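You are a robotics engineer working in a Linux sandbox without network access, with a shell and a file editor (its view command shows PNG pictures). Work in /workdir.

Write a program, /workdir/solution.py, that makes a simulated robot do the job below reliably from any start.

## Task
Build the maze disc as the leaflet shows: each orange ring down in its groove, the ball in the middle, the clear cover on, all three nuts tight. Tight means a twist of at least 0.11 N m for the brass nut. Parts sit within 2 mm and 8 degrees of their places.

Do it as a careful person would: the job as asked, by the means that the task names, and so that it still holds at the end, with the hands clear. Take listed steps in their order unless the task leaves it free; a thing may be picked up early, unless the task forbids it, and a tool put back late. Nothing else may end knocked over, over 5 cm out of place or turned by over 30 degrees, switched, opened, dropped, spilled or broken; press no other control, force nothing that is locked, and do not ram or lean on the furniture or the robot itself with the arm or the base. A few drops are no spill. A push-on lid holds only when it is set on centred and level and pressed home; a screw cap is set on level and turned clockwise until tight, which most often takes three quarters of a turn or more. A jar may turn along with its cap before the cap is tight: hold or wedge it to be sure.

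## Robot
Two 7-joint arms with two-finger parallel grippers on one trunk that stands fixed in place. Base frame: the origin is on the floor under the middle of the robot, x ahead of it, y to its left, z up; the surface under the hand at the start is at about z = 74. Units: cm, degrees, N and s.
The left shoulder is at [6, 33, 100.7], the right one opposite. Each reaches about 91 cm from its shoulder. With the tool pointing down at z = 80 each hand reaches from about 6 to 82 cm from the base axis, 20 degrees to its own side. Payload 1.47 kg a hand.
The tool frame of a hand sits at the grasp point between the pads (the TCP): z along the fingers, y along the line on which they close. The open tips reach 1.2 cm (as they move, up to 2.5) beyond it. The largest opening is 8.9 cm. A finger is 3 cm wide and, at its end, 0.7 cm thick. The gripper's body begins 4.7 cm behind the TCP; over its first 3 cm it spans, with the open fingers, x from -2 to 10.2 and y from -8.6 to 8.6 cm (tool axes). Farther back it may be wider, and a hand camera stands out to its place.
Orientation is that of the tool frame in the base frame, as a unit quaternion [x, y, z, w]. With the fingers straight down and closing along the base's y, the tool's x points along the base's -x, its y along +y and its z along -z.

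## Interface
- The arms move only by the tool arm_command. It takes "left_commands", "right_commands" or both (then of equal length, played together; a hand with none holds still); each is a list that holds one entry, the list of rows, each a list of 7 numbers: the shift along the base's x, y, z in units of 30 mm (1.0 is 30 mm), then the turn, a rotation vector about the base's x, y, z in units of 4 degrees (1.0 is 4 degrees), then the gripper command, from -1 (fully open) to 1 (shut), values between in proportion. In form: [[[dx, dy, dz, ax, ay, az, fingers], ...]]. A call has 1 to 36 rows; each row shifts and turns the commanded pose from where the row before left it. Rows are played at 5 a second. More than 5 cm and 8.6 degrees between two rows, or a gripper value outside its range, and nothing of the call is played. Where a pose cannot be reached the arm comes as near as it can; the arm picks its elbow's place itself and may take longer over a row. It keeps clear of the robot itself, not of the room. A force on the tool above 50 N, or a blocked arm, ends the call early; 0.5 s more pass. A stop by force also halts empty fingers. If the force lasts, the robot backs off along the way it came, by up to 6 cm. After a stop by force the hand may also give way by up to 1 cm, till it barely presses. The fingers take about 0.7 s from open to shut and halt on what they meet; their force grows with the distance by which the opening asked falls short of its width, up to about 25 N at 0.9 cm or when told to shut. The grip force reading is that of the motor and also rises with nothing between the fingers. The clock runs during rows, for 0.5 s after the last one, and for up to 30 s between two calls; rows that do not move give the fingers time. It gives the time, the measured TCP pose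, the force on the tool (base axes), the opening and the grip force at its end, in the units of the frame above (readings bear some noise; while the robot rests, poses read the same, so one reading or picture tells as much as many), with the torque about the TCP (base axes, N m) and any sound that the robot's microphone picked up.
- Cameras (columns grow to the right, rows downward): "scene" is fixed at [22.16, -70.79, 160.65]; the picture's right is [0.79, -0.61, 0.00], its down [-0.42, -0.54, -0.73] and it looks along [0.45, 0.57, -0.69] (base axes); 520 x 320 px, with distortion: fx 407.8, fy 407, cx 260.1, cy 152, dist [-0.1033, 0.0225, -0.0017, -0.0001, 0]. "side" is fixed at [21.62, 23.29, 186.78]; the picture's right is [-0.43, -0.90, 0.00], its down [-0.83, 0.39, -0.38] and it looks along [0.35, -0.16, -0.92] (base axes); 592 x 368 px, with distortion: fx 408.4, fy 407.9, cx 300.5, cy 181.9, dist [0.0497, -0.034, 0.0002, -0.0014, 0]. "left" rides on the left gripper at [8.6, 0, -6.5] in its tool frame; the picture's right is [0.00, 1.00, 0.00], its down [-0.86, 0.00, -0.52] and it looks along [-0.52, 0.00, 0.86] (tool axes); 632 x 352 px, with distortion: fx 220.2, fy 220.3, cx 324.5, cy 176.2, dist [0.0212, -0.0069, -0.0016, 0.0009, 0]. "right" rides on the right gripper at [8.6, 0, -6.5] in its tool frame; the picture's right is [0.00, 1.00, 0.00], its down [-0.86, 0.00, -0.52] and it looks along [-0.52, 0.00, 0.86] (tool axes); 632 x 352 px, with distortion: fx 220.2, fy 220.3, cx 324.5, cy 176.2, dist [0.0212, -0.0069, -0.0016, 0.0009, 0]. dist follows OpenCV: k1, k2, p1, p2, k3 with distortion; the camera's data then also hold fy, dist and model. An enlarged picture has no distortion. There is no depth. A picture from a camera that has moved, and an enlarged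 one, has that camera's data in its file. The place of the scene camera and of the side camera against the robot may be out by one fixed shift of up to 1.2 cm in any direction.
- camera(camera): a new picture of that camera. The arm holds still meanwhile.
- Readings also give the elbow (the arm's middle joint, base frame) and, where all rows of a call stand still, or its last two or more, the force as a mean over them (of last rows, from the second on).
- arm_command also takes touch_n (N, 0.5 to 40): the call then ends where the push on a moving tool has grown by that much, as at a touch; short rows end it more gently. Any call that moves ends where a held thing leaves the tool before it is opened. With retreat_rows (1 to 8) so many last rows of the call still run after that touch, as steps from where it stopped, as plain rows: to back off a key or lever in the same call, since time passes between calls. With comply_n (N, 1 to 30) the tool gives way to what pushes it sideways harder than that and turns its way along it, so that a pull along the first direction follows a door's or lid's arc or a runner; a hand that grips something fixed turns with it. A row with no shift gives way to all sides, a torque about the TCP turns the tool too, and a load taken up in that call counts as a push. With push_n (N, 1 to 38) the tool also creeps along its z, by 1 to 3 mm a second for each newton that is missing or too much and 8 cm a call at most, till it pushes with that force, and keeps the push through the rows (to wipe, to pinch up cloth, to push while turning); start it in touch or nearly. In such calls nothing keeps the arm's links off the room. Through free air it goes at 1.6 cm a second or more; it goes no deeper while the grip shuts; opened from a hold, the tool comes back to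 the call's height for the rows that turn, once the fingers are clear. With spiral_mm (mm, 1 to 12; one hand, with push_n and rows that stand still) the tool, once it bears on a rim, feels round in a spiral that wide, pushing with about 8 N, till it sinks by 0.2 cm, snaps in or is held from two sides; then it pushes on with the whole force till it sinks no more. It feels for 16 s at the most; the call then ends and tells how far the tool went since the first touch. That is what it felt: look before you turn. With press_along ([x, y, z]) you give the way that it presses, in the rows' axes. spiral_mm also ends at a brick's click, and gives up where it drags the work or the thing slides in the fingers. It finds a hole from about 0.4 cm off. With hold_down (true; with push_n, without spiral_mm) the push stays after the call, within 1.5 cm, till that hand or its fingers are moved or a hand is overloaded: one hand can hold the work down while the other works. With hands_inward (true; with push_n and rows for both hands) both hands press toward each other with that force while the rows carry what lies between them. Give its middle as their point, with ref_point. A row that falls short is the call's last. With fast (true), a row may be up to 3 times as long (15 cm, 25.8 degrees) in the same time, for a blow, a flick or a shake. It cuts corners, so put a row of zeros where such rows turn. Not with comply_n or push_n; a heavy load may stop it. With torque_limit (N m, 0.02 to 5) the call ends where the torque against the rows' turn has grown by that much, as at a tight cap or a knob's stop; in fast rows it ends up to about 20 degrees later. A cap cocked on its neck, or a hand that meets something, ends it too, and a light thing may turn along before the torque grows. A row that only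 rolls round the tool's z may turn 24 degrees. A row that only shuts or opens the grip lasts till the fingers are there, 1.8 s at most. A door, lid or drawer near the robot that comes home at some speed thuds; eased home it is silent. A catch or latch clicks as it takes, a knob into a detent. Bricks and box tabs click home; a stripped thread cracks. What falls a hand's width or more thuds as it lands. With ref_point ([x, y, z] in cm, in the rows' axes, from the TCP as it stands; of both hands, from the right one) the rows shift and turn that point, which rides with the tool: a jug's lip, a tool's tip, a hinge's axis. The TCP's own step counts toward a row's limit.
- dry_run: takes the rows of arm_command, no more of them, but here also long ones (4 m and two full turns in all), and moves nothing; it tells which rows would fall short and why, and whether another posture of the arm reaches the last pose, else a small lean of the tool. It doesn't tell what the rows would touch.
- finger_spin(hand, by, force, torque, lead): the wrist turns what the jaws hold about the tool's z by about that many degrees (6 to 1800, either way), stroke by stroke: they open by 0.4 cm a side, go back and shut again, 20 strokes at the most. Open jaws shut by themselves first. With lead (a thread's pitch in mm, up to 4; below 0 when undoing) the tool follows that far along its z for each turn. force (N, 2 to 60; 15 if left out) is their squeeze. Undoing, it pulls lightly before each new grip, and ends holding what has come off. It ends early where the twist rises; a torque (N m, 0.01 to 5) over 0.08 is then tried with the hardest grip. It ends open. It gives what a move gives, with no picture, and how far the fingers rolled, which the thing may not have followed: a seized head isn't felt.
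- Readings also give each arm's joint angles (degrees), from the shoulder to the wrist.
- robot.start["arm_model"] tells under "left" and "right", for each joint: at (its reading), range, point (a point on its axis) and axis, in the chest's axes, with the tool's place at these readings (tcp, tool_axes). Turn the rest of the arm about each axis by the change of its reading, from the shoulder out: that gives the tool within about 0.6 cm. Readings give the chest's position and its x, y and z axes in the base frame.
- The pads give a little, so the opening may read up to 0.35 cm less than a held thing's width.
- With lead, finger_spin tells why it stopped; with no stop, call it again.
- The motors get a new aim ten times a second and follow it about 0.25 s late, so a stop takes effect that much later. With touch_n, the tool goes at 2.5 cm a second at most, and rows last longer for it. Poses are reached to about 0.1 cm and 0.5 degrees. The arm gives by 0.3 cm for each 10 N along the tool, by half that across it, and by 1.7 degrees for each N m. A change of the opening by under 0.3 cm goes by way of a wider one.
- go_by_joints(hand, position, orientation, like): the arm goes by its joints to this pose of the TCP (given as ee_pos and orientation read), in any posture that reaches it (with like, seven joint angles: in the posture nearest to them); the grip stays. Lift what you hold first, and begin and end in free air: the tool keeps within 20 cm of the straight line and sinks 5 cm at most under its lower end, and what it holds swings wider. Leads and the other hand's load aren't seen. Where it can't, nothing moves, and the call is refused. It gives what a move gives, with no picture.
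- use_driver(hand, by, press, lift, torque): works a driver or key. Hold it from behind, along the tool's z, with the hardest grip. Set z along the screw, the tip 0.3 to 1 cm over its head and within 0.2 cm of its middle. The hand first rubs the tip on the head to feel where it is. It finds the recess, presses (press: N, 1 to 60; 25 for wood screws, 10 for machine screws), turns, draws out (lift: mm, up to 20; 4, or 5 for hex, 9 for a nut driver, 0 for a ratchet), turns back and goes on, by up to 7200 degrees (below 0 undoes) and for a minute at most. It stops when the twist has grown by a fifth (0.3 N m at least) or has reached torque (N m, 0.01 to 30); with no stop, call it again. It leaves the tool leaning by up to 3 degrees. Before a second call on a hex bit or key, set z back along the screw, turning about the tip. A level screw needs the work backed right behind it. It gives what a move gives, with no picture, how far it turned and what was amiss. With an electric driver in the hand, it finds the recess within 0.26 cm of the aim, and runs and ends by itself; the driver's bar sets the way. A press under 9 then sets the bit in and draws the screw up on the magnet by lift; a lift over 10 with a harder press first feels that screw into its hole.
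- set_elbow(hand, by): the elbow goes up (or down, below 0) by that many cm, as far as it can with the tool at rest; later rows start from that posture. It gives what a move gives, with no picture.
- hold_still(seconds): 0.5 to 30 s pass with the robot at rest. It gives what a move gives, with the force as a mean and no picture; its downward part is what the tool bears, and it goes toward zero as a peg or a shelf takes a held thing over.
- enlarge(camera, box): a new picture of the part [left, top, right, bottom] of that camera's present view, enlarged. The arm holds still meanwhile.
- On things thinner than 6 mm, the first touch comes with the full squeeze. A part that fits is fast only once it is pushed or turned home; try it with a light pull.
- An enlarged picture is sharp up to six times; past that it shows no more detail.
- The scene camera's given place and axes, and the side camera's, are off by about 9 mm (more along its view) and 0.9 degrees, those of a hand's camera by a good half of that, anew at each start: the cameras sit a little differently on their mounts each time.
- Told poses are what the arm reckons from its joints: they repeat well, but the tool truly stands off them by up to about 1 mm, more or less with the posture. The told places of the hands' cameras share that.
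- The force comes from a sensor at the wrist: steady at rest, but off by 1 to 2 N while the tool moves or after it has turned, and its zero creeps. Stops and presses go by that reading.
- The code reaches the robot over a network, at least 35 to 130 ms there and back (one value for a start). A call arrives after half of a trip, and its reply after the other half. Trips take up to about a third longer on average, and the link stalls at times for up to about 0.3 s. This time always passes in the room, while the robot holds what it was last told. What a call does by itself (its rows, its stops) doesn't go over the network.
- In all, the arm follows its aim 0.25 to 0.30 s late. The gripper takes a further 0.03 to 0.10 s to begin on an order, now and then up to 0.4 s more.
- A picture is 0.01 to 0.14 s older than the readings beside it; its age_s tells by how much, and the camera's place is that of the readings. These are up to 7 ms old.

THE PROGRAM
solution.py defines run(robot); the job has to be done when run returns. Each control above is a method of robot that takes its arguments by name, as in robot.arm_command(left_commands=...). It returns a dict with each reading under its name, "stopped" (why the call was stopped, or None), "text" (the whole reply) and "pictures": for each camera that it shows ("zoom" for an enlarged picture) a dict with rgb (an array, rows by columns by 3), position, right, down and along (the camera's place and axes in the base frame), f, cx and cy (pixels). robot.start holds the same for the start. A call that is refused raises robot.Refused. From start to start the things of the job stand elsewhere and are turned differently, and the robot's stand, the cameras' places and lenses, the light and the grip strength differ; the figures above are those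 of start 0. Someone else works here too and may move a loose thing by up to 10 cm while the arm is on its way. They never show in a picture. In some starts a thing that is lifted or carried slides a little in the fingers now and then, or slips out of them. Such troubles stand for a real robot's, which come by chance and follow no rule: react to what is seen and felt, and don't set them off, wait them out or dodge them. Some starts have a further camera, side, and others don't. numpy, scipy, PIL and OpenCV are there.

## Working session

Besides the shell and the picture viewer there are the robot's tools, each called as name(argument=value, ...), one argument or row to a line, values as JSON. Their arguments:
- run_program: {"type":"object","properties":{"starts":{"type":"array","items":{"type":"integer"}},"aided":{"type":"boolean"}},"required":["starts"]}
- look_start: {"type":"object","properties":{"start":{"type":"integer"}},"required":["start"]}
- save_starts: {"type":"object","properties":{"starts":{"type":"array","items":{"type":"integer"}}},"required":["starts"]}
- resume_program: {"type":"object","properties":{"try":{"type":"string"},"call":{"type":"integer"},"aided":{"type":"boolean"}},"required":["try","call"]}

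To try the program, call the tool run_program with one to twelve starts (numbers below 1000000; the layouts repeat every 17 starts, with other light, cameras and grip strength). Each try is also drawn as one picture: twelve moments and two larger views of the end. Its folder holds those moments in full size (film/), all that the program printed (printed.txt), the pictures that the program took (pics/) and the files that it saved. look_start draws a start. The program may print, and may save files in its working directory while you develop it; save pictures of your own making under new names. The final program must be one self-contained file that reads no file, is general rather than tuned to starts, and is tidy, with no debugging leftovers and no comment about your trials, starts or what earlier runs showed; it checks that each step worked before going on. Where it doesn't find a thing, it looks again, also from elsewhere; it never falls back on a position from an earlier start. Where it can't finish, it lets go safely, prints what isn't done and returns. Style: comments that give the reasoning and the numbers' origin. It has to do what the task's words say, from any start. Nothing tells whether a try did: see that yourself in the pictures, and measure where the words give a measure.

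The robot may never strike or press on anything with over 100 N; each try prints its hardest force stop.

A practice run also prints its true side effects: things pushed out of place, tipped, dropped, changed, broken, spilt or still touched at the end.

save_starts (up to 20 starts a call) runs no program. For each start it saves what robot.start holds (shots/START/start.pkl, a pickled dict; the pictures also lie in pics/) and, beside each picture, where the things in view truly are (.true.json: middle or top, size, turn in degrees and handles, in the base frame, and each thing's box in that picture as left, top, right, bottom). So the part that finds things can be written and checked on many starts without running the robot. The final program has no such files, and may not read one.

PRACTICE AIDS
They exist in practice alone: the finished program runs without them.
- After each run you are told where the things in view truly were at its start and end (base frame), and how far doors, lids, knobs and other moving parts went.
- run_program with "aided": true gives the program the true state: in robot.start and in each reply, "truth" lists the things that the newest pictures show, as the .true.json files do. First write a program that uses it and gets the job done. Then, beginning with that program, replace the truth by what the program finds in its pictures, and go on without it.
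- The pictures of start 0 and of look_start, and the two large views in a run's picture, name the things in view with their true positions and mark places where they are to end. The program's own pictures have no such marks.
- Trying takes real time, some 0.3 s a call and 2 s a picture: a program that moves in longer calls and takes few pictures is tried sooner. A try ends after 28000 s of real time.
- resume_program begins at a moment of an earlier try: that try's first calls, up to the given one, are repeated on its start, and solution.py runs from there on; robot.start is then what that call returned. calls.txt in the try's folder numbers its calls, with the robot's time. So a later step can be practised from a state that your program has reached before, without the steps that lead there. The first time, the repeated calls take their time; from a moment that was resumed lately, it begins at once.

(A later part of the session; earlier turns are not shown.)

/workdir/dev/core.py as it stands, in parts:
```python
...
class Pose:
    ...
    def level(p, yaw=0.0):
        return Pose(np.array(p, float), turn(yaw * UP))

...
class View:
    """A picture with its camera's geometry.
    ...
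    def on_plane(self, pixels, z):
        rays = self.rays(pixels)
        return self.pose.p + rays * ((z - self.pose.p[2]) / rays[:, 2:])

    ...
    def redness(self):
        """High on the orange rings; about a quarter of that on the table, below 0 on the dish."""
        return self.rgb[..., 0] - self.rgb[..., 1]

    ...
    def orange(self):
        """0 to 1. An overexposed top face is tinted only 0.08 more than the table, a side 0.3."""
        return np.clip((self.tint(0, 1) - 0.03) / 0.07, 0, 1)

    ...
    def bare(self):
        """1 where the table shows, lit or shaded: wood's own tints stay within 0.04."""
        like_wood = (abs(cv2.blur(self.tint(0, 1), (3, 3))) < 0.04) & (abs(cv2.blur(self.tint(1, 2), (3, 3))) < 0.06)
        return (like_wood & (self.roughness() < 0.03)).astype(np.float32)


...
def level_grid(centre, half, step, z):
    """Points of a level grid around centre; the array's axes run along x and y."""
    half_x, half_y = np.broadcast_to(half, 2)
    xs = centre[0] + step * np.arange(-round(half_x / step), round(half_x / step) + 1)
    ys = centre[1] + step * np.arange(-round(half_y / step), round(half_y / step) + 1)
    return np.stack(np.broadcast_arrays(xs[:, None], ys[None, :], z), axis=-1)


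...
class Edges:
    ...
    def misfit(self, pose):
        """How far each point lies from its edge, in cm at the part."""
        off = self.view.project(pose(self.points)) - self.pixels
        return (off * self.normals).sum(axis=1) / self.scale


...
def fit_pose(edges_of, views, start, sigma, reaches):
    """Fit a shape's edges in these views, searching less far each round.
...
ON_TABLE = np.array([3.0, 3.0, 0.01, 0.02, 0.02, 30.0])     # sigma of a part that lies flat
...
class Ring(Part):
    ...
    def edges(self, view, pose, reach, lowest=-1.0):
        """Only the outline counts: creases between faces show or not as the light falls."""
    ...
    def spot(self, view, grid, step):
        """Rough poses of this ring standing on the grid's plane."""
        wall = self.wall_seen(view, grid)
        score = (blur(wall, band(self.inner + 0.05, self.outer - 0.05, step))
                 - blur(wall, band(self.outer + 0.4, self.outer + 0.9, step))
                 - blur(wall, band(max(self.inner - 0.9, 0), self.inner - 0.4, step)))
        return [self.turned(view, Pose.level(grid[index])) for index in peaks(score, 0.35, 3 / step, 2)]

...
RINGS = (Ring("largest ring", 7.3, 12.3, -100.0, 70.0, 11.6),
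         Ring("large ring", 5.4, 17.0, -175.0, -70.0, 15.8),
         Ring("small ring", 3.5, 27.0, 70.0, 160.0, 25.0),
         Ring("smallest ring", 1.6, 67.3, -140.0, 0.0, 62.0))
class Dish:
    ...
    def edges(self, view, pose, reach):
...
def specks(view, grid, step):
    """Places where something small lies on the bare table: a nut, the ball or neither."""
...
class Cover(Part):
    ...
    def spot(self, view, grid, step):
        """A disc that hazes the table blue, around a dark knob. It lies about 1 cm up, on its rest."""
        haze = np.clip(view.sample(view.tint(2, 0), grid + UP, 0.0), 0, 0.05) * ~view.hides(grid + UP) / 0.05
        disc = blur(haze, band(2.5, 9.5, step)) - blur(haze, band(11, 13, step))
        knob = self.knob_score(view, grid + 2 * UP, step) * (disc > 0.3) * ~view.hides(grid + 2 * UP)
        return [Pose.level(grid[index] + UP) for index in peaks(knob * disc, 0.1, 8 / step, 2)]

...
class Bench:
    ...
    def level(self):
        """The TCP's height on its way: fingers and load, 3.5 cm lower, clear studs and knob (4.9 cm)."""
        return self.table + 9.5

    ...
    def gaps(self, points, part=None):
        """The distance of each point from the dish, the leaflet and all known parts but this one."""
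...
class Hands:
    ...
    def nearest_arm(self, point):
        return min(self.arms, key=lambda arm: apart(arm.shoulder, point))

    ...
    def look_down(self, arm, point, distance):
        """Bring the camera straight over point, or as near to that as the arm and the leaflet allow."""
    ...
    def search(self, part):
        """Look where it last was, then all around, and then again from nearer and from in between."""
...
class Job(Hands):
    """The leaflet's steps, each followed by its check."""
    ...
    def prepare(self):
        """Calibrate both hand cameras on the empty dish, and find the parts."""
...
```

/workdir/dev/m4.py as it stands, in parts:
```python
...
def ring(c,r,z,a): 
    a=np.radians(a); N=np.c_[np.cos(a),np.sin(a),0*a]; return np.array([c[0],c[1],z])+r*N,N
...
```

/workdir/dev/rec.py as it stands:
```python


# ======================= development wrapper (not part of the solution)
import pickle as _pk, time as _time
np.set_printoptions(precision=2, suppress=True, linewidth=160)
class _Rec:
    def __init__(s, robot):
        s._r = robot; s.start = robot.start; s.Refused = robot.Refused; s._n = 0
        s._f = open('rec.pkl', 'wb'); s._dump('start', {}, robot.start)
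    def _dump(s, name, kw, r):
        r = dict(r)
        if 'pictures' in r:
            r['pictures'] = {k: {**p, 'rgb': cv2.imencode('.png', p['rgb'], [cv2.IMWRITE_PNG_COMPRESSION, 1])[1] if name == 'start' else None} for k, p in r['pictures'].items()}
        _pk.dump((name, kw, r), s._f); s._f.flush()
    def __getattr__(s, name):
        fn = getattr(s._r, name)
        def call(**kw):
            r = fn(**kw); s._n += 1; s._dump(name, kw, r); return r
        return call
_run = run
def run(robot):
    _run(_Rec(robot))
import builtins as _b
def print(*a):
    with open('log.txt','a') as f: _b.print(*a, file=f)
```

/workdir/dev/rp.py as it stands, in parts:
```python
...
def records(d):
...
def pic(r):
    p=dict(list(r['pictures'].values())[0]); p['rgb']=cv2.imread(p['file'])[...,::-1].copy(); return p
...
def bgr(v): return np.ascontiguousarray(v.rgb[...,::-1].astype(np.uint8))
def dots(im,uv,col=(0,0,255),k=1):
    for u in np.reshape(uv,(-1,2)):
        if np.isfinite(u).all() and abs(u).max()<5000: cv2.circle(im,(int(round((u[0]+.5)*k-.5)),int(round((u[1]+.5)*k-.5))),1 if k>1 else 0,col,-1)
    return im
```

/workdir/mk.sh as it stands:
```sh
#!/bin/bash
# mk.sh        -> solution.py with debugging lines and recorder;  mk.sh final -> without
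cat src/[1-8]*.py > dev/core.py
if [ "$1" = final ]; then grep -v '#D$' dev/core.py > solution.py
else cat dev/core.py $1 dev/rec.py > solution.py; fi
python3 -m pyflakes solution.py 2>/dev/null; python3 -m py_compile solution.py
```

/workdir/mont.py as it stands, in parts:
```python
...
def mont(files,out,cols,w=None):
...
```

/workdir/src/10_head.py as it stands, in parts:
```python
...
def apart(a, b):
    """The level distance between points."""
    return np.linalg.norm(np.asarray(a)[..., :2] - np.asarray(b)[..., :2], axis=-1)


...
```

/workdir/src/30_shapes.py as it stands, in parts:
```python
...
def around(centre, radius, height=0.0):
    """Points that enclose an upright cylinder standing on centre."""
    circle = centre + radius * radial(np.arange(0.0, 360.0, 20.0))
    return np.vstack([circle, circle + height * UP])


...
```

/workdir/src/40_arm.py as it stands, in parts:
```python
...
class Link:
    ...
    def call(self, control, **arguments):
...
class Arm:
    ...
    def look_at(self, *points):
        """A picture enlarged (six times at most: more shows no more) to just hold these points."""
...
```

```bash
cd /workdir && cut -c1-230 runs/010_start0/log.txt; cat runs/010_start0/printed.txt
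```

```text
  dish [62.8  2.  75.5] 0.8709499
  calibrated [ 0.02  0.54 -0.03 -0.11  0.16  0.23] [60.42  1.98 75.51] -0.03932781137390502 0.9954425169067921
  calibrated [ 0.04  0.26  0.1  -0.57  0.31 -0.48]
      ring share 0.718475073313783
    identify largest ring [ 52.12 -23.52  74.01] (array([ 52.16, -23.67,  74.06]), np.float64(138.6), np.float64(0.0))
      ball share 0.42918903
    identify ball [38.17 -1.17 74.01] None
      nut share 0.32259023
    identify nut 1 [38.17 -1.17 74.01] None
      ball share 0.09109023
    identify ball [ 53.92 -21.57  74.01] None
      nut share 0.13586284
    identify nut 1 [ 53.92 -21.57  74.01] None
      ball share 0.1879403
    identify ball [ 62.02 -20.67  74.01] None
      nut share 0.15486625
    identify nut 1 [ 62.02 -20.67  74.01] None
      ring share 0.6915887850467289
    identify smallest ring [38.77 -2.82 74.01] None
      cover 0.49200022 0.9922779922779923 [50.35 28.1  75.34] 0.1899671994601633
    identify cover [50.32 27.78 75.01] (array([50.35, 28.1 , 75.34]), np.float64(-0.0), np.float64(0.2))
      ball share 0.49200857
    identify ball [66.22 14.88 74.01] None
      nut share 0.99731886
    identify nut 1 [66.22 14.88 74.01] (array([66.  , 14.83, 74.01]), np.float64(-0.0), np.float64(0.0))
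      ball share 0.47153562
    identify ball [38.17 -1.62 74.01] None
      nut share 0.37682664
    identify nut 2 [38.17 -1.62 74.01] None
      ball share 0.43798578
    identify ball [59.62 21.03 74.01] None
      nut share 0.28610304
    identify nut 2 [59.62 21.03 74.01] None
      ball share 0.23825155
    identify ball [54.22 57.78 74.01] None
      nut share 0.28597435
    identify nut 2 [54.22 57.78 74.01] None
      ball share 0.4209894
    identify ball [59.77 21.78 74.01] None
      nut share 0.3338965
    identify nut 2 [59.77 21.78 74.01] None
      ring share 0.899581589958159
    identify small ring [73.67 38.88 74.01] (array([73.73, 38.89, 74.04]), np.float64(140.0), np.float64(0.0))
      ball share 0.46611613
    identify ball [76.67 27.63 74.01] None
      nut share 0.9954887
    identify nut 2 [76.67 27.63 74.01] (array([76.56, 27.64, 74.01]), np.float64(0.0), np.float64(0.0))
      ball share 0.56983274
    identify ball [60.62 32.43 74.01] (array([60.22, 32.32, 74.01]), np.float64(0.0), np.float64(0.0))
      nut share 0.9912344
    identify nut 3 [73.37  9.03 74.01] (array([73.41,  8.97, 74.01]), np.float64(-0.0), np.float64(0.0))
      ring share 0.4212218649517685
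    identify large ring [ 73.22 -37.92  74.01] None
  survey [('largest ring', array([ 52.16, -23.67,  74.06])), ('large ring', None), ('small ring', array([73.73, 38.89, 74.04])), ('smallest ring', None), ('ball', array([60.22, 32.32, 74.01])), ('cover', array([50.35, 28.1 , 75.34
  take largest ring left at [ 51.09 -16.52  77.31] lean 0 winding 236 slack 5.5 t=140.5
      ring share 0.9065155807365439
    look (array([ 52.12, -23.61,  74.1 ]), np.float64(138.7), np.float64(0.1), array([-0.43,  0.61,  0.46])) [42.5 47.8  8.2 69.1 -6.6 63.4 59.3]
      settle 0.30/0.27 0.42/0.18 0.50/0.56 0.43/0.28 1.00/0.27 0.73/0.43
      settle 0.45/0.32 0.97/0.44 0.58/0.28 0.20/0.23 1.26/0.31 0.85/0.37
    grip False 0.5 0.5393965778820586 23.7 [ 0.09  0.03 -0.06]
      ring aloft share 0.973568281938326
    gauge (array([ 0.38,  0.44, -0.55]), array([-0.14,  0.11, -0.82]))
    shows at 0.8590308370044053
    dish [ 0.32 -0.02  0.55  0.01  0.03  0.15] 1.0
      settle 0.71/0.13 0.84/0.20 0.92/0.52 0.94/0.19 0.97/0.19 0.36/0.35
    touch [ 0.19 -0.02 -0.43  0.12  0.14  0.09] [0.1, 0.2, 0.7]
    circle 0 None [ 0.39 -0.12 -0.53  0.06  0.04  0.09] [-0.5, 0.1, 5.6]
      settle 3.83/0.25 1.10/0.16 1.05/0.26 1.25/0.52 1.01/0.28 0.86/0.27
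    check [-0.02 -0.31  0.26] [-0.12  0.03 -0.09] 0.4152575170996472 0.9336188436830836
FITTED largest ring t=207.2
      ring share 1.0
    identify smallest ring [38.8  -2.82 74.01] (array([38.64, -3.02, 74.01]), np.float64(-116.2), np.float64(0.0))
      ring share 0.6188925081433225
      ring share 0.4236760124610592
      ring share 0.4254658385093168
    identify large ring [ 73.25 -37.92  74.01] None
      ring share 0.5214007782101168
    identify large ring [ 73.2  -38.22  74.01] None
      ring share 0.9281437125748503
    identify large ring [ 73.35 -38.07  74.01] (array([ 73.37, -38.25,  74.27]), np.float64(-8.9), np.float64(0.6))
  take large ring right at [ 70.01 -42.39  77.48] lean 0 winding 211 slack 8.0 t=506.1
      ring share 0.7713178294573644
    look (array([ 73.27, -38.13,  74.25]), np.float64(-8.7), np.float64(0.0), array([-1.01,  1.15, -0.23])) [  4.7  43.5 -18.7  78.3  15.1  60.   22. ]
      settle 0.96/0.15 0.99/0.15 0.53/0.38 0.65/0.38 1.12/0.32 0.78/0.32
      settle 0.82/0.46 0.69/0.32 0.60/0.32 0.79/0.63 0.94/0.40 0.34/0.32
    grip False 0.58 0.5920063897804342 24.4 [-0.11  0.33 -0.04]
  put down large ring [ 52.42 -20.02  74.01] 11
      settle 0.37/0.00 0.24/0.00
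  take large ring left at [ 49.71 -15.47  77.26] lean 0 winding 259 slack 7.2 t=549.4
      ring share 0.9770114942528736
    look (array([ 52.2 , -20.06,  74.1 ]), np.float64(11.6), np.float64(0.0), array([-2.21, -0.33,  0.93])) [40.2 44.3 11.3 75.4 -9.  61.3 83.7]
      settle 0.44/0.20 0.19/0.31 0.42/0.18 0.67/0.18 0.97/0.18 0.82/0.45
      settle 0.76/0.18 0.53/0.18 0.63/0.19 0.81/0.05 0.54/0.05 0.46/0.05
    grip False 0.58 0.5920063897804342 24.2 [ 0.27  0.76 -0.37]
      ring aloft share 0.9830508474576272
    gauge (array([-0.28, -0.04, -1.04]), array([-0.53,  0.02, -0.79]))
    shows at 0.9682539682539683
    dish [ 0.65  0.07  0.51 -0.    0.02 -0.05] 0.9858012170385395
      settle 1.33/0.21 0.93/0.45 0.30/0.44 0.16/0.16
    touch [ 0.44  0.22  0.69 -0.05  0.2  -0.04] [0.6, -0.5, -0.3]
    circle 0 None [ 0.64 -0.18 -1.01 -0.1   0.09 -0.25] [-2.7, 1.5, 6.2]
      settle 4.26/0.15 0.78/0.19 0.17/0.19
    check [ 0.09 -0.25  0.12] [-0.08  0.11 -0.51] 0.24911534149256537 0.9578059071729957
FITTED large ring t=614.3
  take small ring left at [73.73 38.89 76.82] lean 0 winding 175 slack 4.5 t=616.5
      ring share 0.9702970297029703
    look (array([73.73, 38.9 , 74.06]), np.float64(140.0), np.float64(0.0), array([0.02, 0.15, 0.2 ])) [  1.3  51.1 -10.9  63.7   9.5  66.3  -9.5]
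      settle 0.86/0.47 0.41/0.12 0.35/0.12 0.35/0.12 1.13/0.25 0.69/0.28
      settle 0.70/0.12 0.63/0.12 1.16/0.12 1.21/0.12 0.70/0.12 0.50/0.58
    grip False 7.31 7.4 25.1 [-0.4   0.21 -0.45]
      ring aloft share 0.9938650306748467
    gauge (array([ 0.6 , -0.32, -0.44]), array([ 0.04, -0.53, -0.01]))
    shows at 0.9722222222222222
    dish [-0.42  0.25 -0.   -0.01  0.01 -0.17] 0.9967948717948718
      settle 0.11/0.22 0.11/0.34 0.26/0.36 0.22/0.35 0.25/0.22 0.42/0.36
    touch [ 0.62 -0.14 -0.54 -0.13  0.11 -0.32] [-0.2, 0.3, 0.5]
    circle 0 None [ 0.92 -0.14 -0.64 -0.22 -0.02 -0.32] [-3.7, 2.2, 6.8]
      settle 2.78/0.51 0.81/0.16 0.76/0.16 0.63/0.32 0.62/0.16 0.76/0.16
    check [-0.63  0.45  0.09] [ 0.16  0.18 -0.3 ] 0.23482160313598616 1.0
FITTED small ring t=679.3
  take smallest ring left at [38.64 -3.02 77.48] lean 0 winding 132 slack 23.9 t=681.5
      ring share 0.9797979797979798
    look (array([38.71, -2.89, 74.03]), np.float64(-116.1), np.float64(0.0), array([0.66, 1.25, 0.15])) [ 25.2  14.9  23.3 123.3  -8.5  43.2 -42.2]
      settle 0.38/0.47 0.46/0.04 0.55/0.04 0.59/0.04 0.53/0.04 0.55/0.04
      settle 0.40/0.04 0.40/0.04 0.78/0.04 0.80/0.04 0.18/0.44 0.09/0.04
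    grip False 3.53 3.6 24.8 [ 0.08 -0.04  0.01]
      ring aloft share 1.0
    gauge (array([-0.45,  0.2 ,  0.09]), array([-0.11,  1.15,  0.3 ]))
    shows at 1.0
    dish [ 0.35 -0.07  0.08 -0.   -0.    0.21] 1.0
      settle 0.66/0.18 0.52/0.39 0.35/0.36 0.18/0.18
    touch [ 0.02  0.16 -0.63  0.11 -0.09 -0.11] [0.1, 0.1, 0.4]
    circle 0 None [ 0.22  0.06 -0.83  0.2   0.05 -0.11] [-2.4, 1.7, 6.2]
      settle 1.91/0.49 1.01/0.23 1.00/0.23 1.13/0.26 0.59/0.34 0.63/0.23
    check [-0.11  0.28 -0.02] [-0.21  0.07  0.05] 0.03945726650030814 0.9615384615384616
FITTED smallest ring t=735.7
Stopped: no hand can get at the ball.
Not fitted: ball, cover, nut 1, nut 2, nut 3.
```

View /workdir/runs/010_start0/film.png

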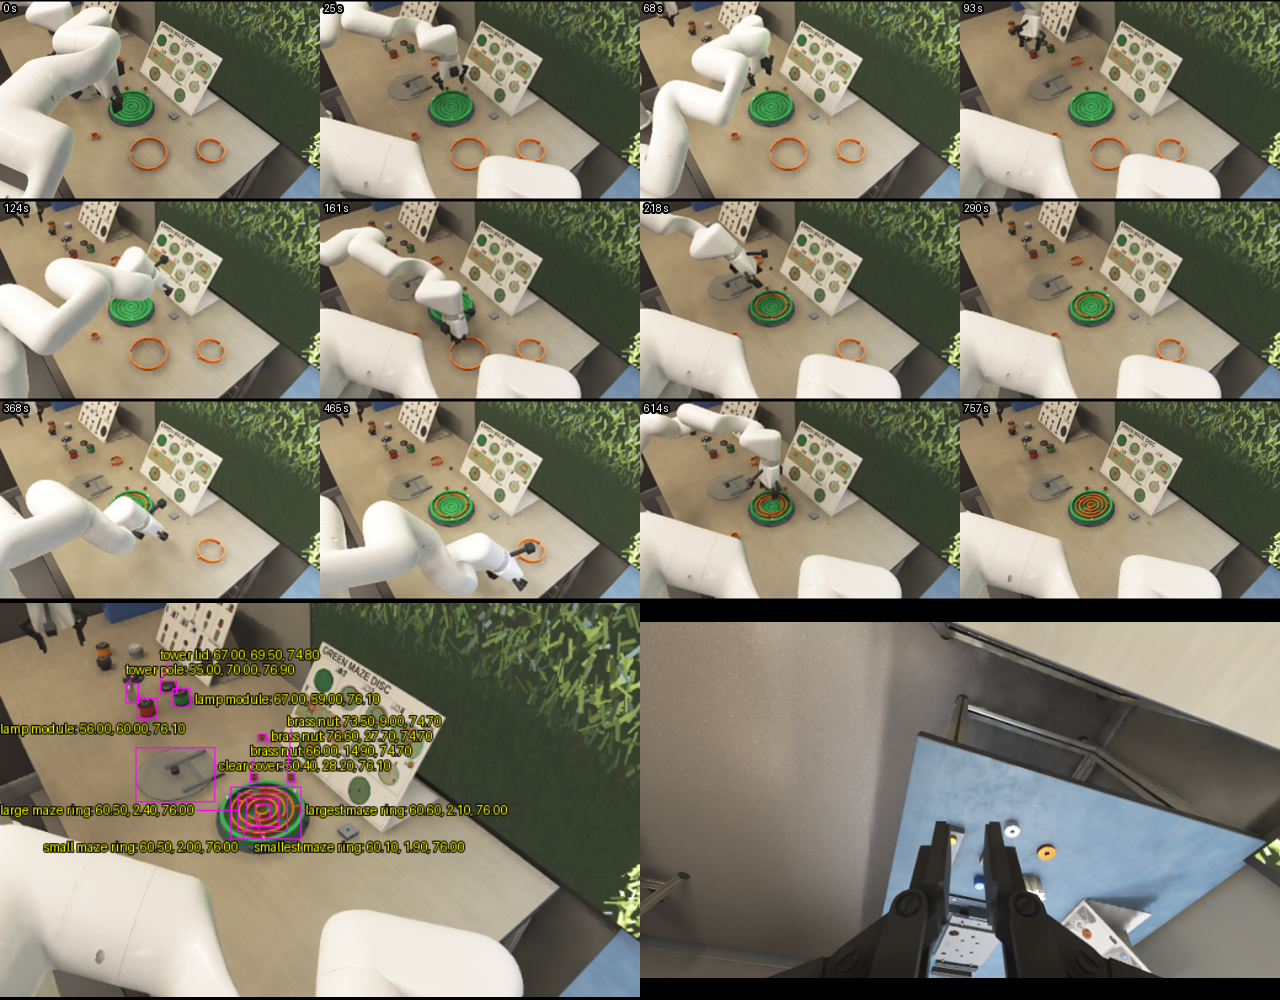

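```bash
cd /workdir && ls -la --time-style=full-iso runs/010_start0 | cut -c30-; ls runs/010_start0/pics | wc -l; cd dev && python3 - <<'E'
from rp import *
R=records('010_start0')
ims=[];k=0
for i,(n,kw,r) in enumerate(R):
    if n=='camera' and len(ims)<8: ims.append(list(r['pictures'].values())[0]['file']); print(i,kw,list(r['pictures'].values())[0]['position'])
mont(ims+['/workdir/runs/010_start0/bare.png'],'/tmp/m.png',3,632)
E
```

```text
4096 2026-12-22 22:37:49.000678211 +0000 .
4096 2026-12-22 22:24:37.972713735 +0000 ..
1863 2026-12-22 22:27:00.563581726 +0000 bare.png
8015 1970-01-01 00:00:00.000000000 +0000 calls.txt
4096 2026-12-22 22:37:48.980678212 +0000 film
0251 1970-01-01 00:00:00.000000000 +0000 film.png
8257 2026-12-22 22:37:15.705562701 +0000 log.txt
4096 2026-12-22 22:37:07.967291240 +0000 pics
   0 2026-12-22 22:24:38.559721138 +0000 printed.txt
2987 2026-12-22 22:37:15.705562701 +0000 rec.pkl
6363 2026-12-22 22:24:37.984459746 +0000 solution.py
170
30 {'camera': 'right'} [ 46.44  -9.95 103.9 ]
37 {'camera': 'left'} [ 46.38  13.93 104.01]
46 {'camera': 'left'} [ 46.4   37.97 103.98]
50 {'camera': 'left'} [ 74.42  37.83 103.98]
55 {'camera': 'left'} [ 74.4   13.98 103.95]
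61 {'camera': 'right'} [ 74.45 -10.16 103.98]
63 {'camera': 'right'} [ 74.59 -33.95 103.9 ]
66 {'camera': 'right'} [ 46.44 -34.   104.01]
```

View /tmp/m.png

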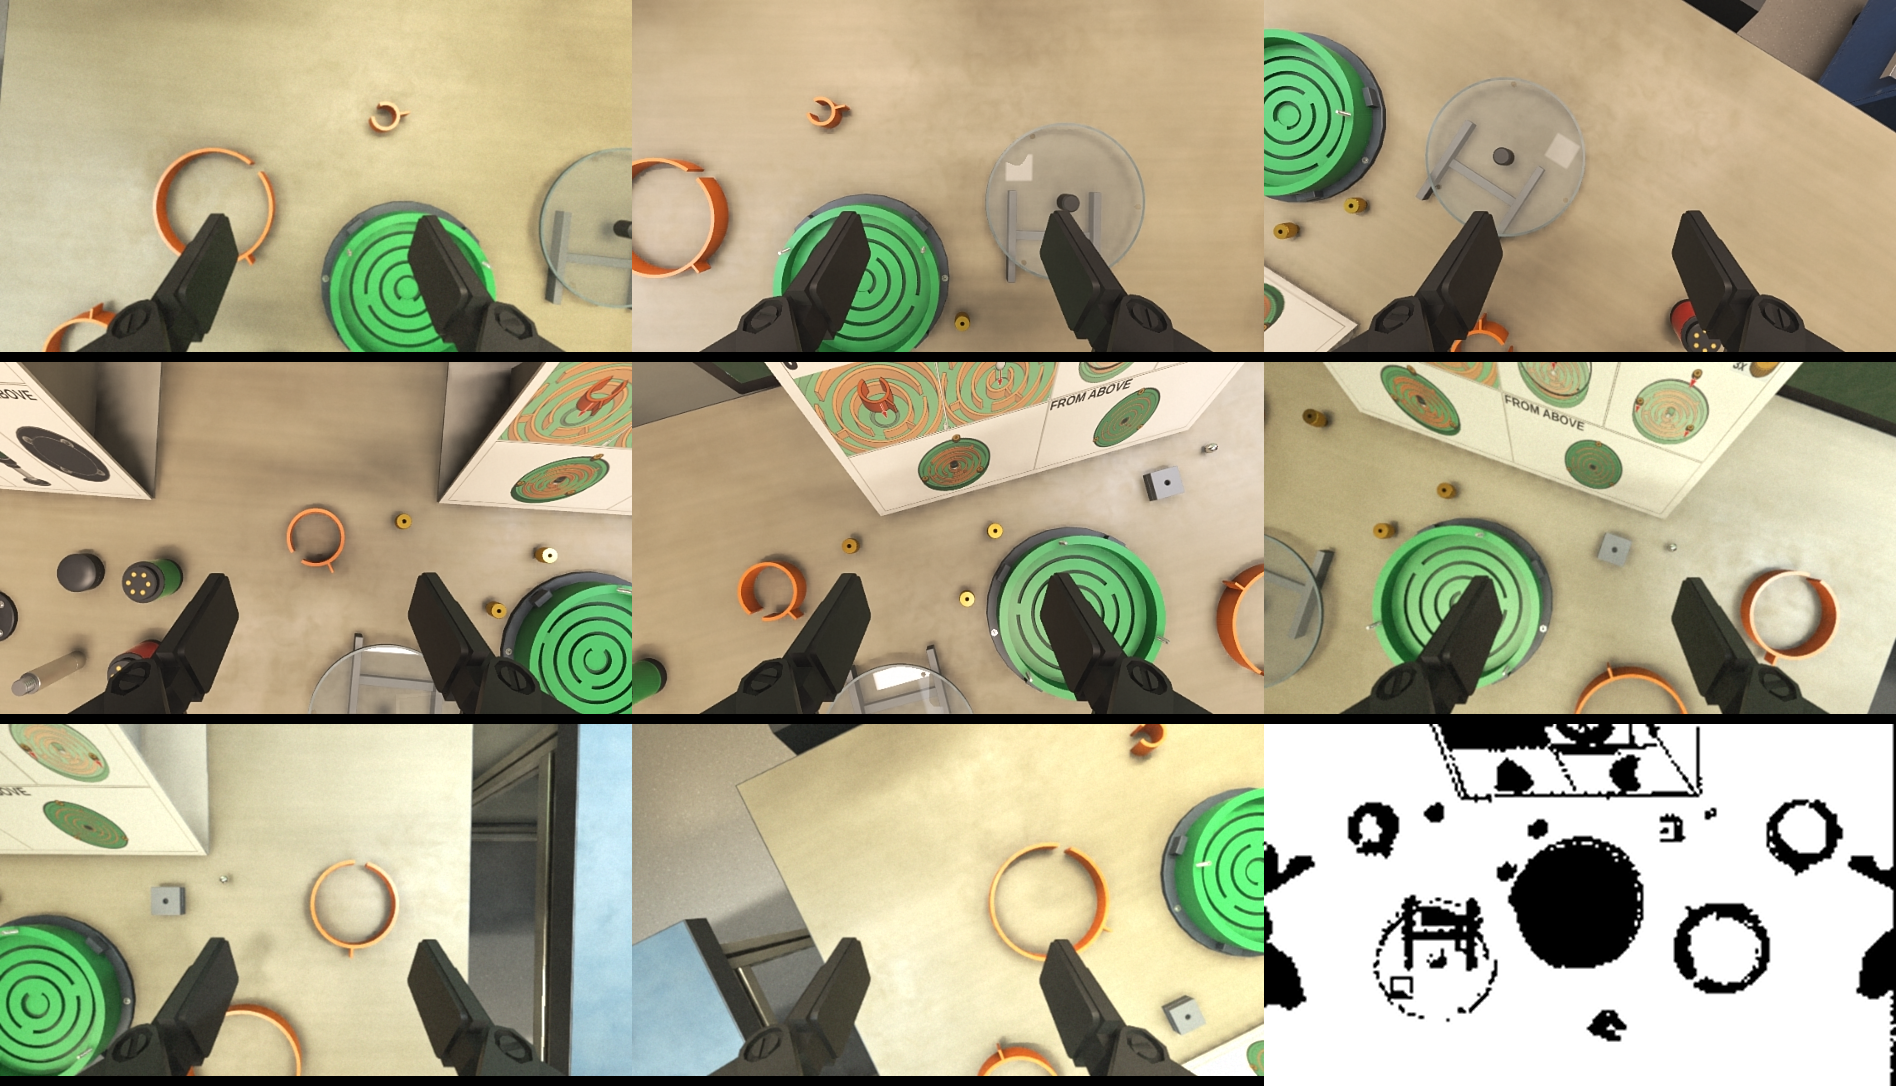

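```bash
cd /workdir && for d in runs/006_*; do stat -c '%y %n' $d/solution.py $d/rec.pkl | cut -c12-19,36- | tr '\n' ' '; echo; done; cd dev && cat > h.py <<'E'
from rp import *
import core
from core import *
class Run:
    def __init__(s,d):
        s.d=d; s.R=records(d); L=open(f'/workdir/runs/{d}/log.txt').read()
        m=[np.array(x.split(),float) for x in re.findall(r'calibrated \[([^\]]*)\]',L)]
        s.mount={'left':m[0],'right':m[1] if len(m)>1 else np.zeros(6)}
        g=re.search(r'calibrated \[[^\]]*\] \[([^\]]*)\] (\S+)',L); s.dish=Pose.level(np.array(g[1].split(),float),float(g[2]))
        s.start=int(d.split('start')[1].split('_')[0])
    def V(s,i):
        side=s.R[i][1]['camera']; j=i
        while side+'_finger_gap' not in s.R[j][2]: j-=1
        v=View(pic(s.R[i][2]),s.mount[side],s.R[j][2][side+'_finger_gap']); v.side=side; return v
    def pics(s,kind=None): return [i for i,(n,k,r) in enumerate(s.R) if i and r.get('pictures') and (kind is None or n==kind)]
def overlay(v,e,pose,k=2):
    im=cv2.resize(bgr(v),None,fx=k,fy=k,interpolation=cv2.INTER_CUBIC)
    ok=abs(e.misfit(pose))<max(.05,.8/e.scale)
    dots(im,e.pixels[ok],(255,0,0),k); dots(im,e.pixels[~ok],(255,0,255),k); return im
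E
python3 - <<'E'
from h import *
core.print=lambda *a:None
r=Run('010_start0'); ims=[]
for i,ring,p in((31,RINGS[0],(52.12,-23.52)),(38,RINGS[3],(38.77,-2.82)),(64,RINGS[1],(73.22,-37.92))):
    v=r.V(i); near=Pose.level((*p,74.01)); st=ring.spot(v,level_grid(near.p,ring.outer+3,.1,74.01),.1)[0]
    pose,sh=fit_pose(ring.edges,[v],st,ON_TABLE,(.5,.25,.12,.08)); e=ring.edges(v,pose,.08); print(st.yaw,pose.p,pose.yaw,sh,e.sought,len(e.points),e.scale)
    ims+= [overlay(v,e,pose,1)[:,130:500], cv2.cvtColor(np.clip(v.redness()*2+50,0,255).astype(np.uint8),8)[:,130:500],cv2.cvtColor((v.orange()*255).astype(np.uint8),8)[:,130:500]]
mont(ims,'/tmp/m.png',3,560)
E
```

```text
20:27:46 runs/006_start1/solution.py 20:29:01 runs/006_start1/rec.pkl 
20:28:34 runs/006_start11/solution.py 20:29:48 runs/006_start11/rec.pkl 
20:28:33 runs/006_start13/solution.py 20:29:46 runs/006_start13/rec.pkl 
20:28:08 runs/006_start14/solution.py 20:29:25 runs/006_start14/rec.pkl 
20:27:46 runs/006_start15/solution.py 20:29:02 runs/006_start15/rec.pkl 
20:28:07 runs/006_start16/solution.py 20:29:21 runs/006_start16/rec.pkl 
20:27:46 runs/006_start3/solution.py 20:29:06 runs/006_start3/rec.pkl 
20:28:07 runs/006_start4/solution.py 20:29:28 runs/006_start4/rec.pkl 
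20:28:32 runs/006_start5/solution.py 20:29:46 runs/006_start5/rec.pkl 
20:28:07 runs/006_start6/solution.py 20:29:28 runs/006_start6/rec.pkl 
20:27:46 runs/006_start7/solution.py 20:29:06 runs/006_start7/rec.pkl 
20:28:34 runs/006_start9/solution.py 20:29:49 runs/006_start9/rec.pkl 
137.0 [ 52.17 -23.67  74.06] 138.55555555533084 0.7192982456140351 345 312 14.649264960544045Traceback (most recent call last):
  File "<stdin>", line 5, in <module>
IndexError: list index out of range
```

View /tmp/m.png

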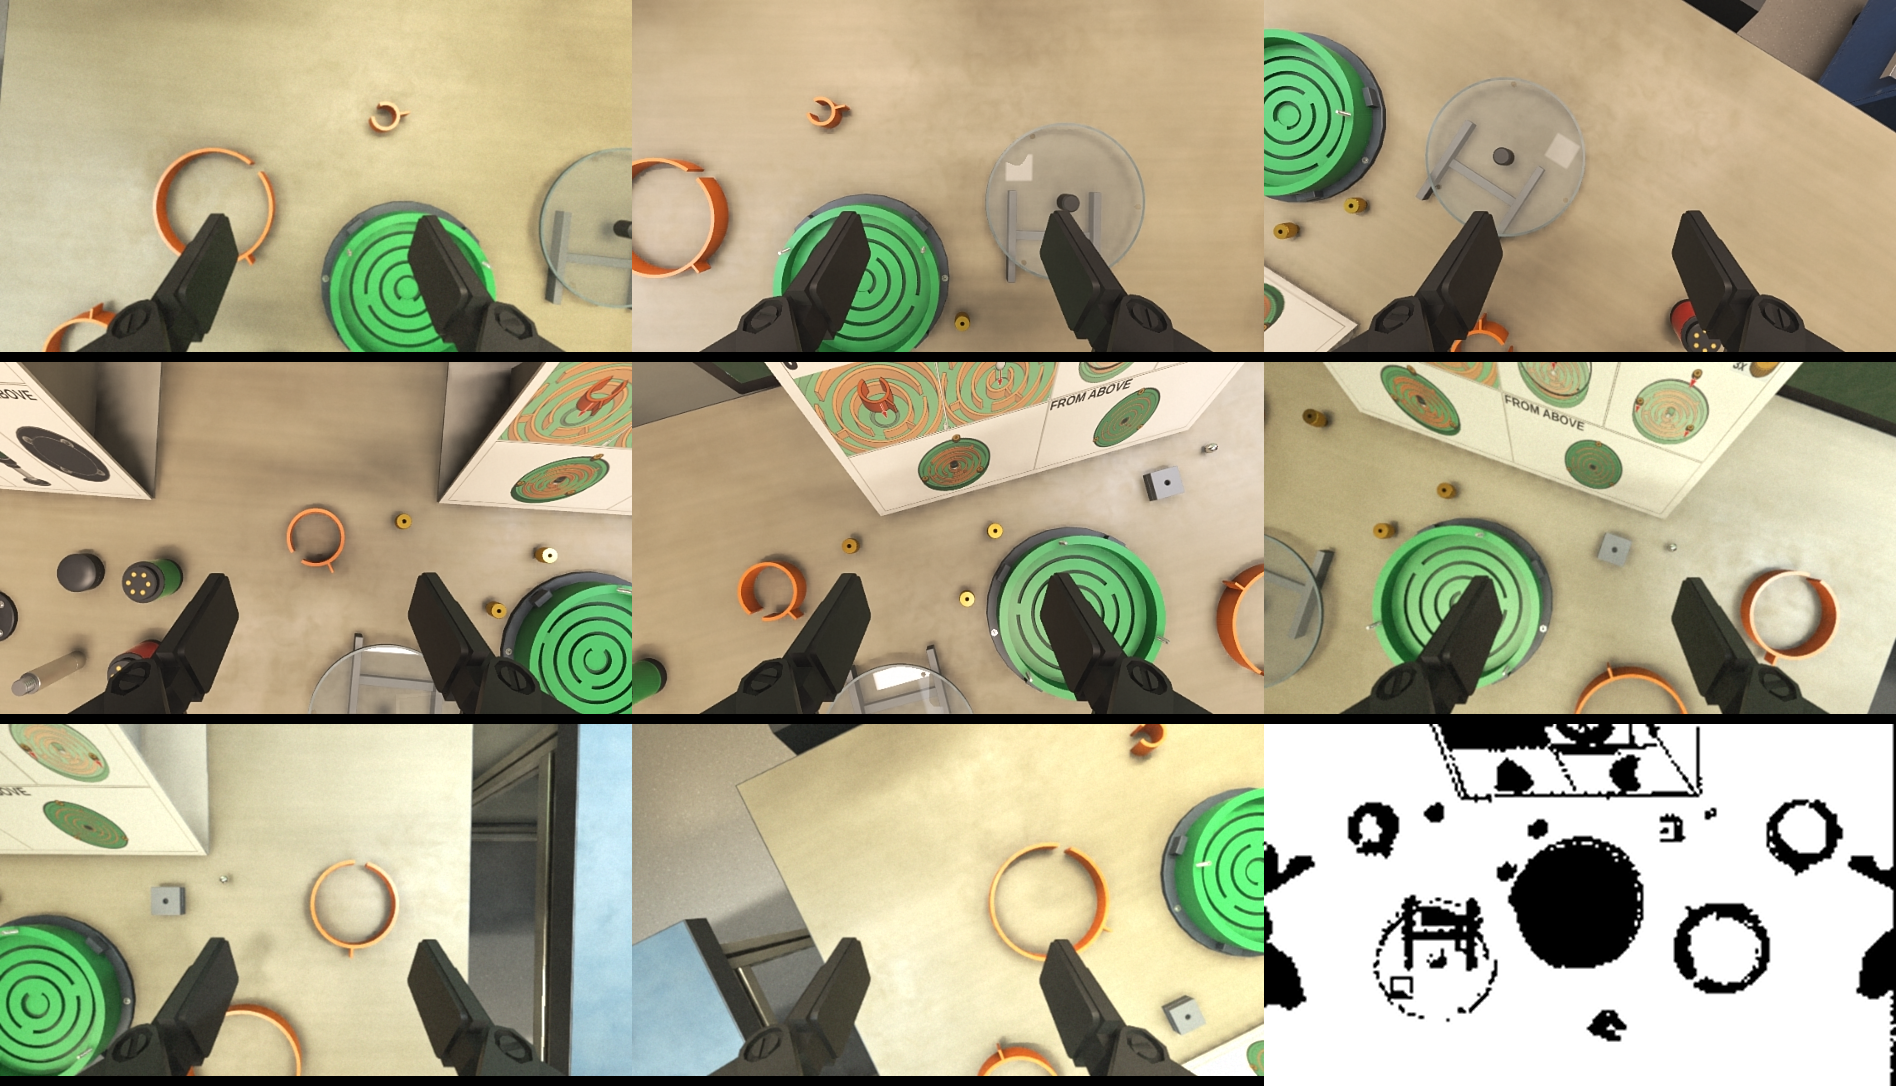

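```bash
cd /workdir/dev && python3 - <<'E'
from h import *
core.print=lambda *a:None
r=Run('010_start0'); ims=[]
for ring,p in((RINGS[0],(52.12,-23.52)),(RINGS[3],(38.77,-2.82)),(RINGS[1],(73.22,-37.92))):
  near=Pose.level((*p,74.01))
  for i in r.pics('enlarge'):
    if i<30: continue
    v=r.V(i)
    if apart(v.on_plane(v.centre*0+[v.width/2,v.height/2],75)[0],near.p)>1.5: continue
    S=ring.spot(v,level_grid(near.p,ring.outer+3,.1,74.01),.1)
    if not S: print('no spot',i); continue
    st=S[0]
    pose,sh=fit_pose(ring.edges,[v],st,ON_TABLE,(.5,.25,.12,.08)); e=ring.edges(v,pose,.08); print(i,st.yaw,pose.p,pose.yaw,sh,e.sought,len(e.points),e.scale)
    ims+= [overlay(v,e,pose,1)[:,130:500], cv2.cvtColor(np.clip(v.redness()*2+50,0,255).astype(np.uint8),8)[:,130:500],cv2.cvtColor((v.orange()*255).astype(np.uint8),8)[:,130:500]]
    break
mont(ims,'/tmp/m.png',3,520)
E
```

```text
31 137.0 [ 52.17 -23.67  74.06] 138.55555555533084 0.7192982456140351 345 312 14.649264960544045
no spot 38
41 -118.99999999999997 [38.68 -3.01 74.02] -116.19769014061374 1.0 94 94 43.95813399243151
no spot 64
141 -6.999999999999986 [ 73.31 -38.17  74.04] -8.635962527333032 0.6121794871794872 308 273 17.623516948322724
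```

View /tmp/m.png

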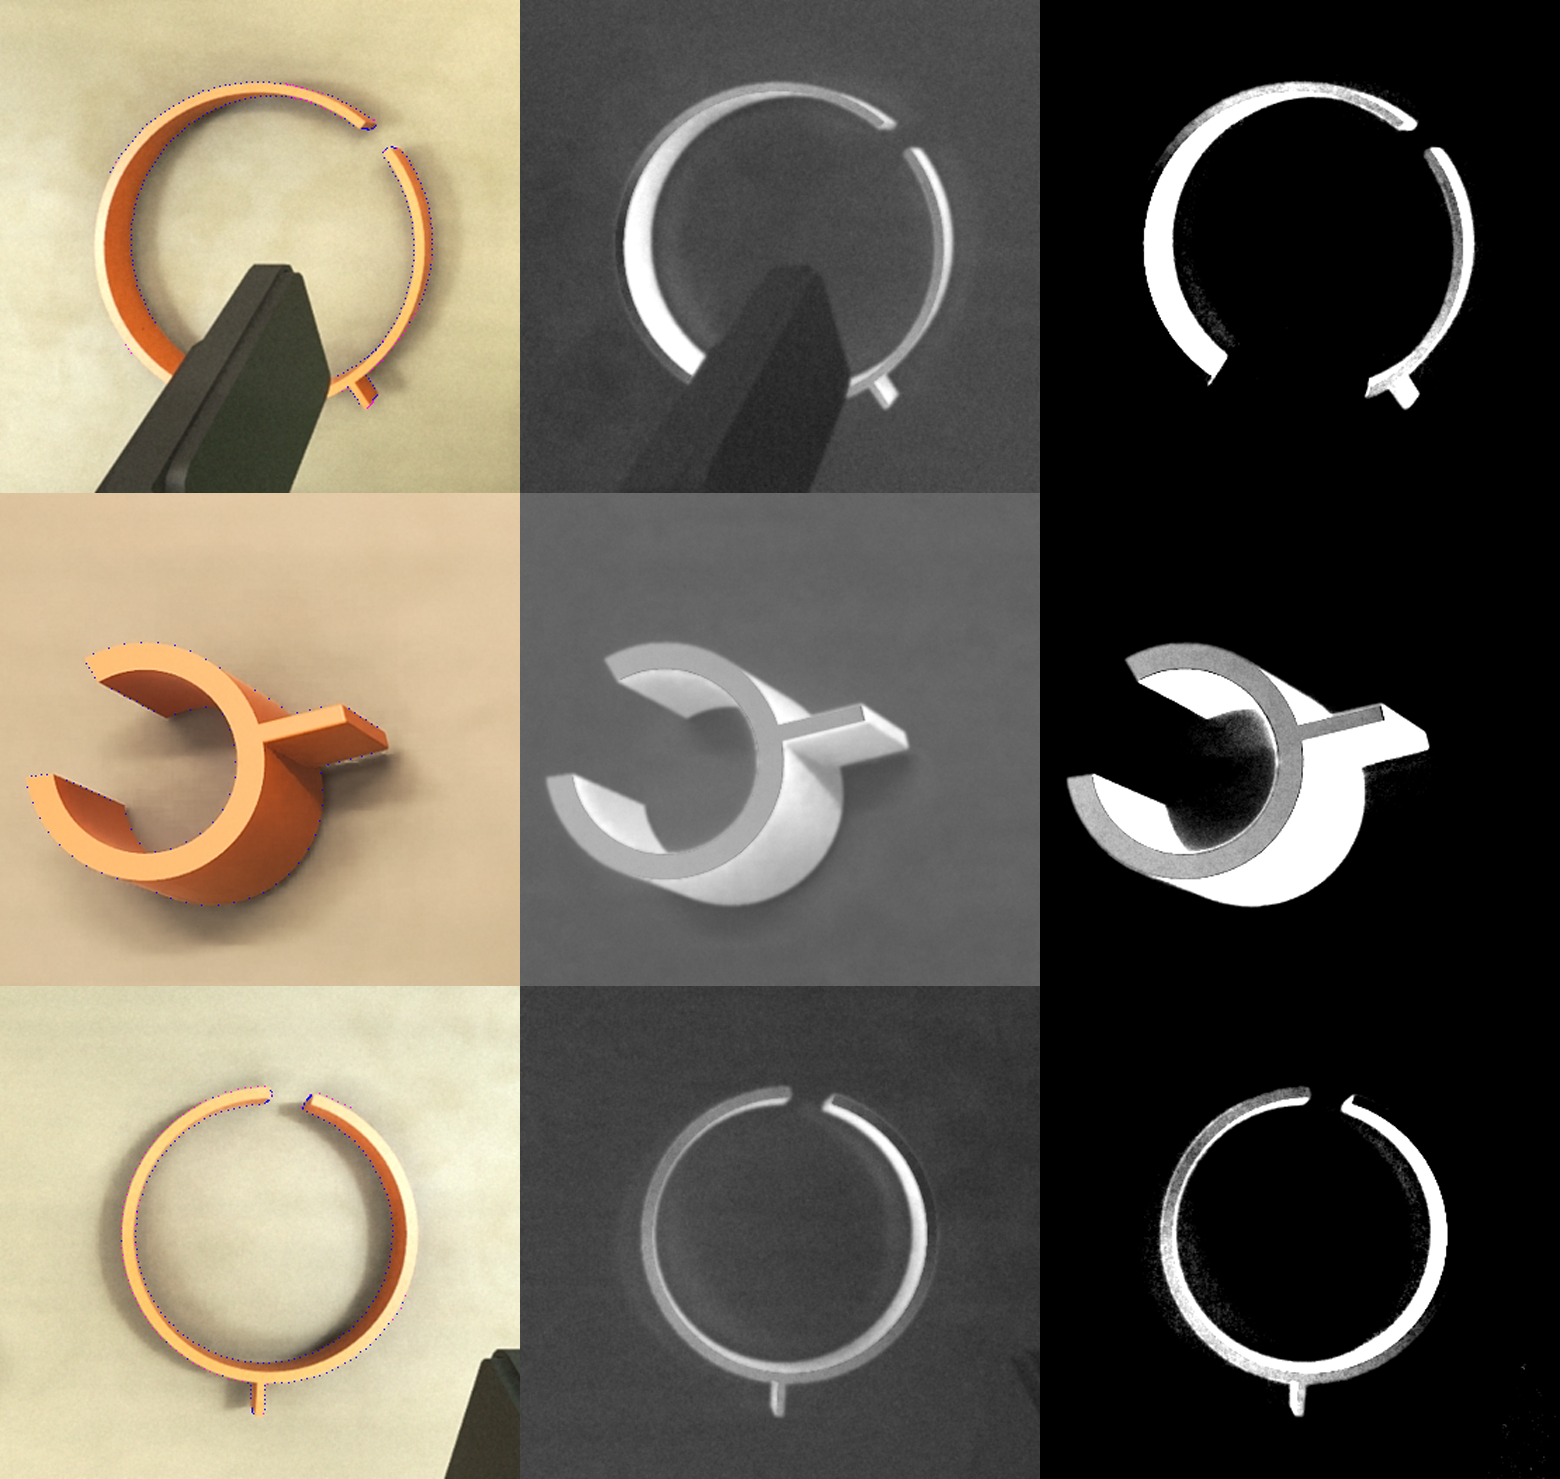

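```bash
cd /workdir && cat > dev/e7.py <<'E'
def run(robot):
    job=Job(robot); notes=[]
    def scan(point,distance=30.):
        bench,arm,step=job.bench,job.nearest_arm(point),.15
        job.look_down(arm,np.r_[point[:2],bench.table],distance)
        r=job.link.call('camera',camera=arm.side); i0=robot._n
        view=View(r['pictures'][arm.side],arm.mount,arm.opening); T=r['truth']; Z=[]
        for t in T:
            p=np.array([*t['centre'][:2],74.])
            if (abs(p-point)[:2]<20).all() and any(w in t['name'] for w in('ring','nut','ball','clear')):
                ext={'largest':8.8,'large':6.9,'small':5,'smallest':3.1,'clear':10.1}.get(t['name'].split()[0],1)
                arm.look_at(around(p,ext+2.5,1.5)); Z.append((robot._n,t['name'],p))
        grid=level_grid(point,30,step,74.)
        F=[q for q in specks(view,grid,step) if (abs(q.p-point)[:2]<20).all() and bench.gaps(q.p[None])[0]>.8
           and all(apart(q.p,t['centre'])>(t['size'][0]/2+1.5 if 'rest' not in t['name'] else 0) for t in T)]
        for q in F[:3]:
            arm.look_at(around(q.p,3.5,1.5)); Z.append((robot._n,'false',q.p))
        notes.append((i0,point,T,Z))
    job.scan=scan
    try: job.prepare()
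    except Exception as e: print('ERR',repr(e))
    _pk.dump(notes,open('notes.pkl','wb'))
E
./mk.sh dev/e7.py
```

```text
(no output)
```

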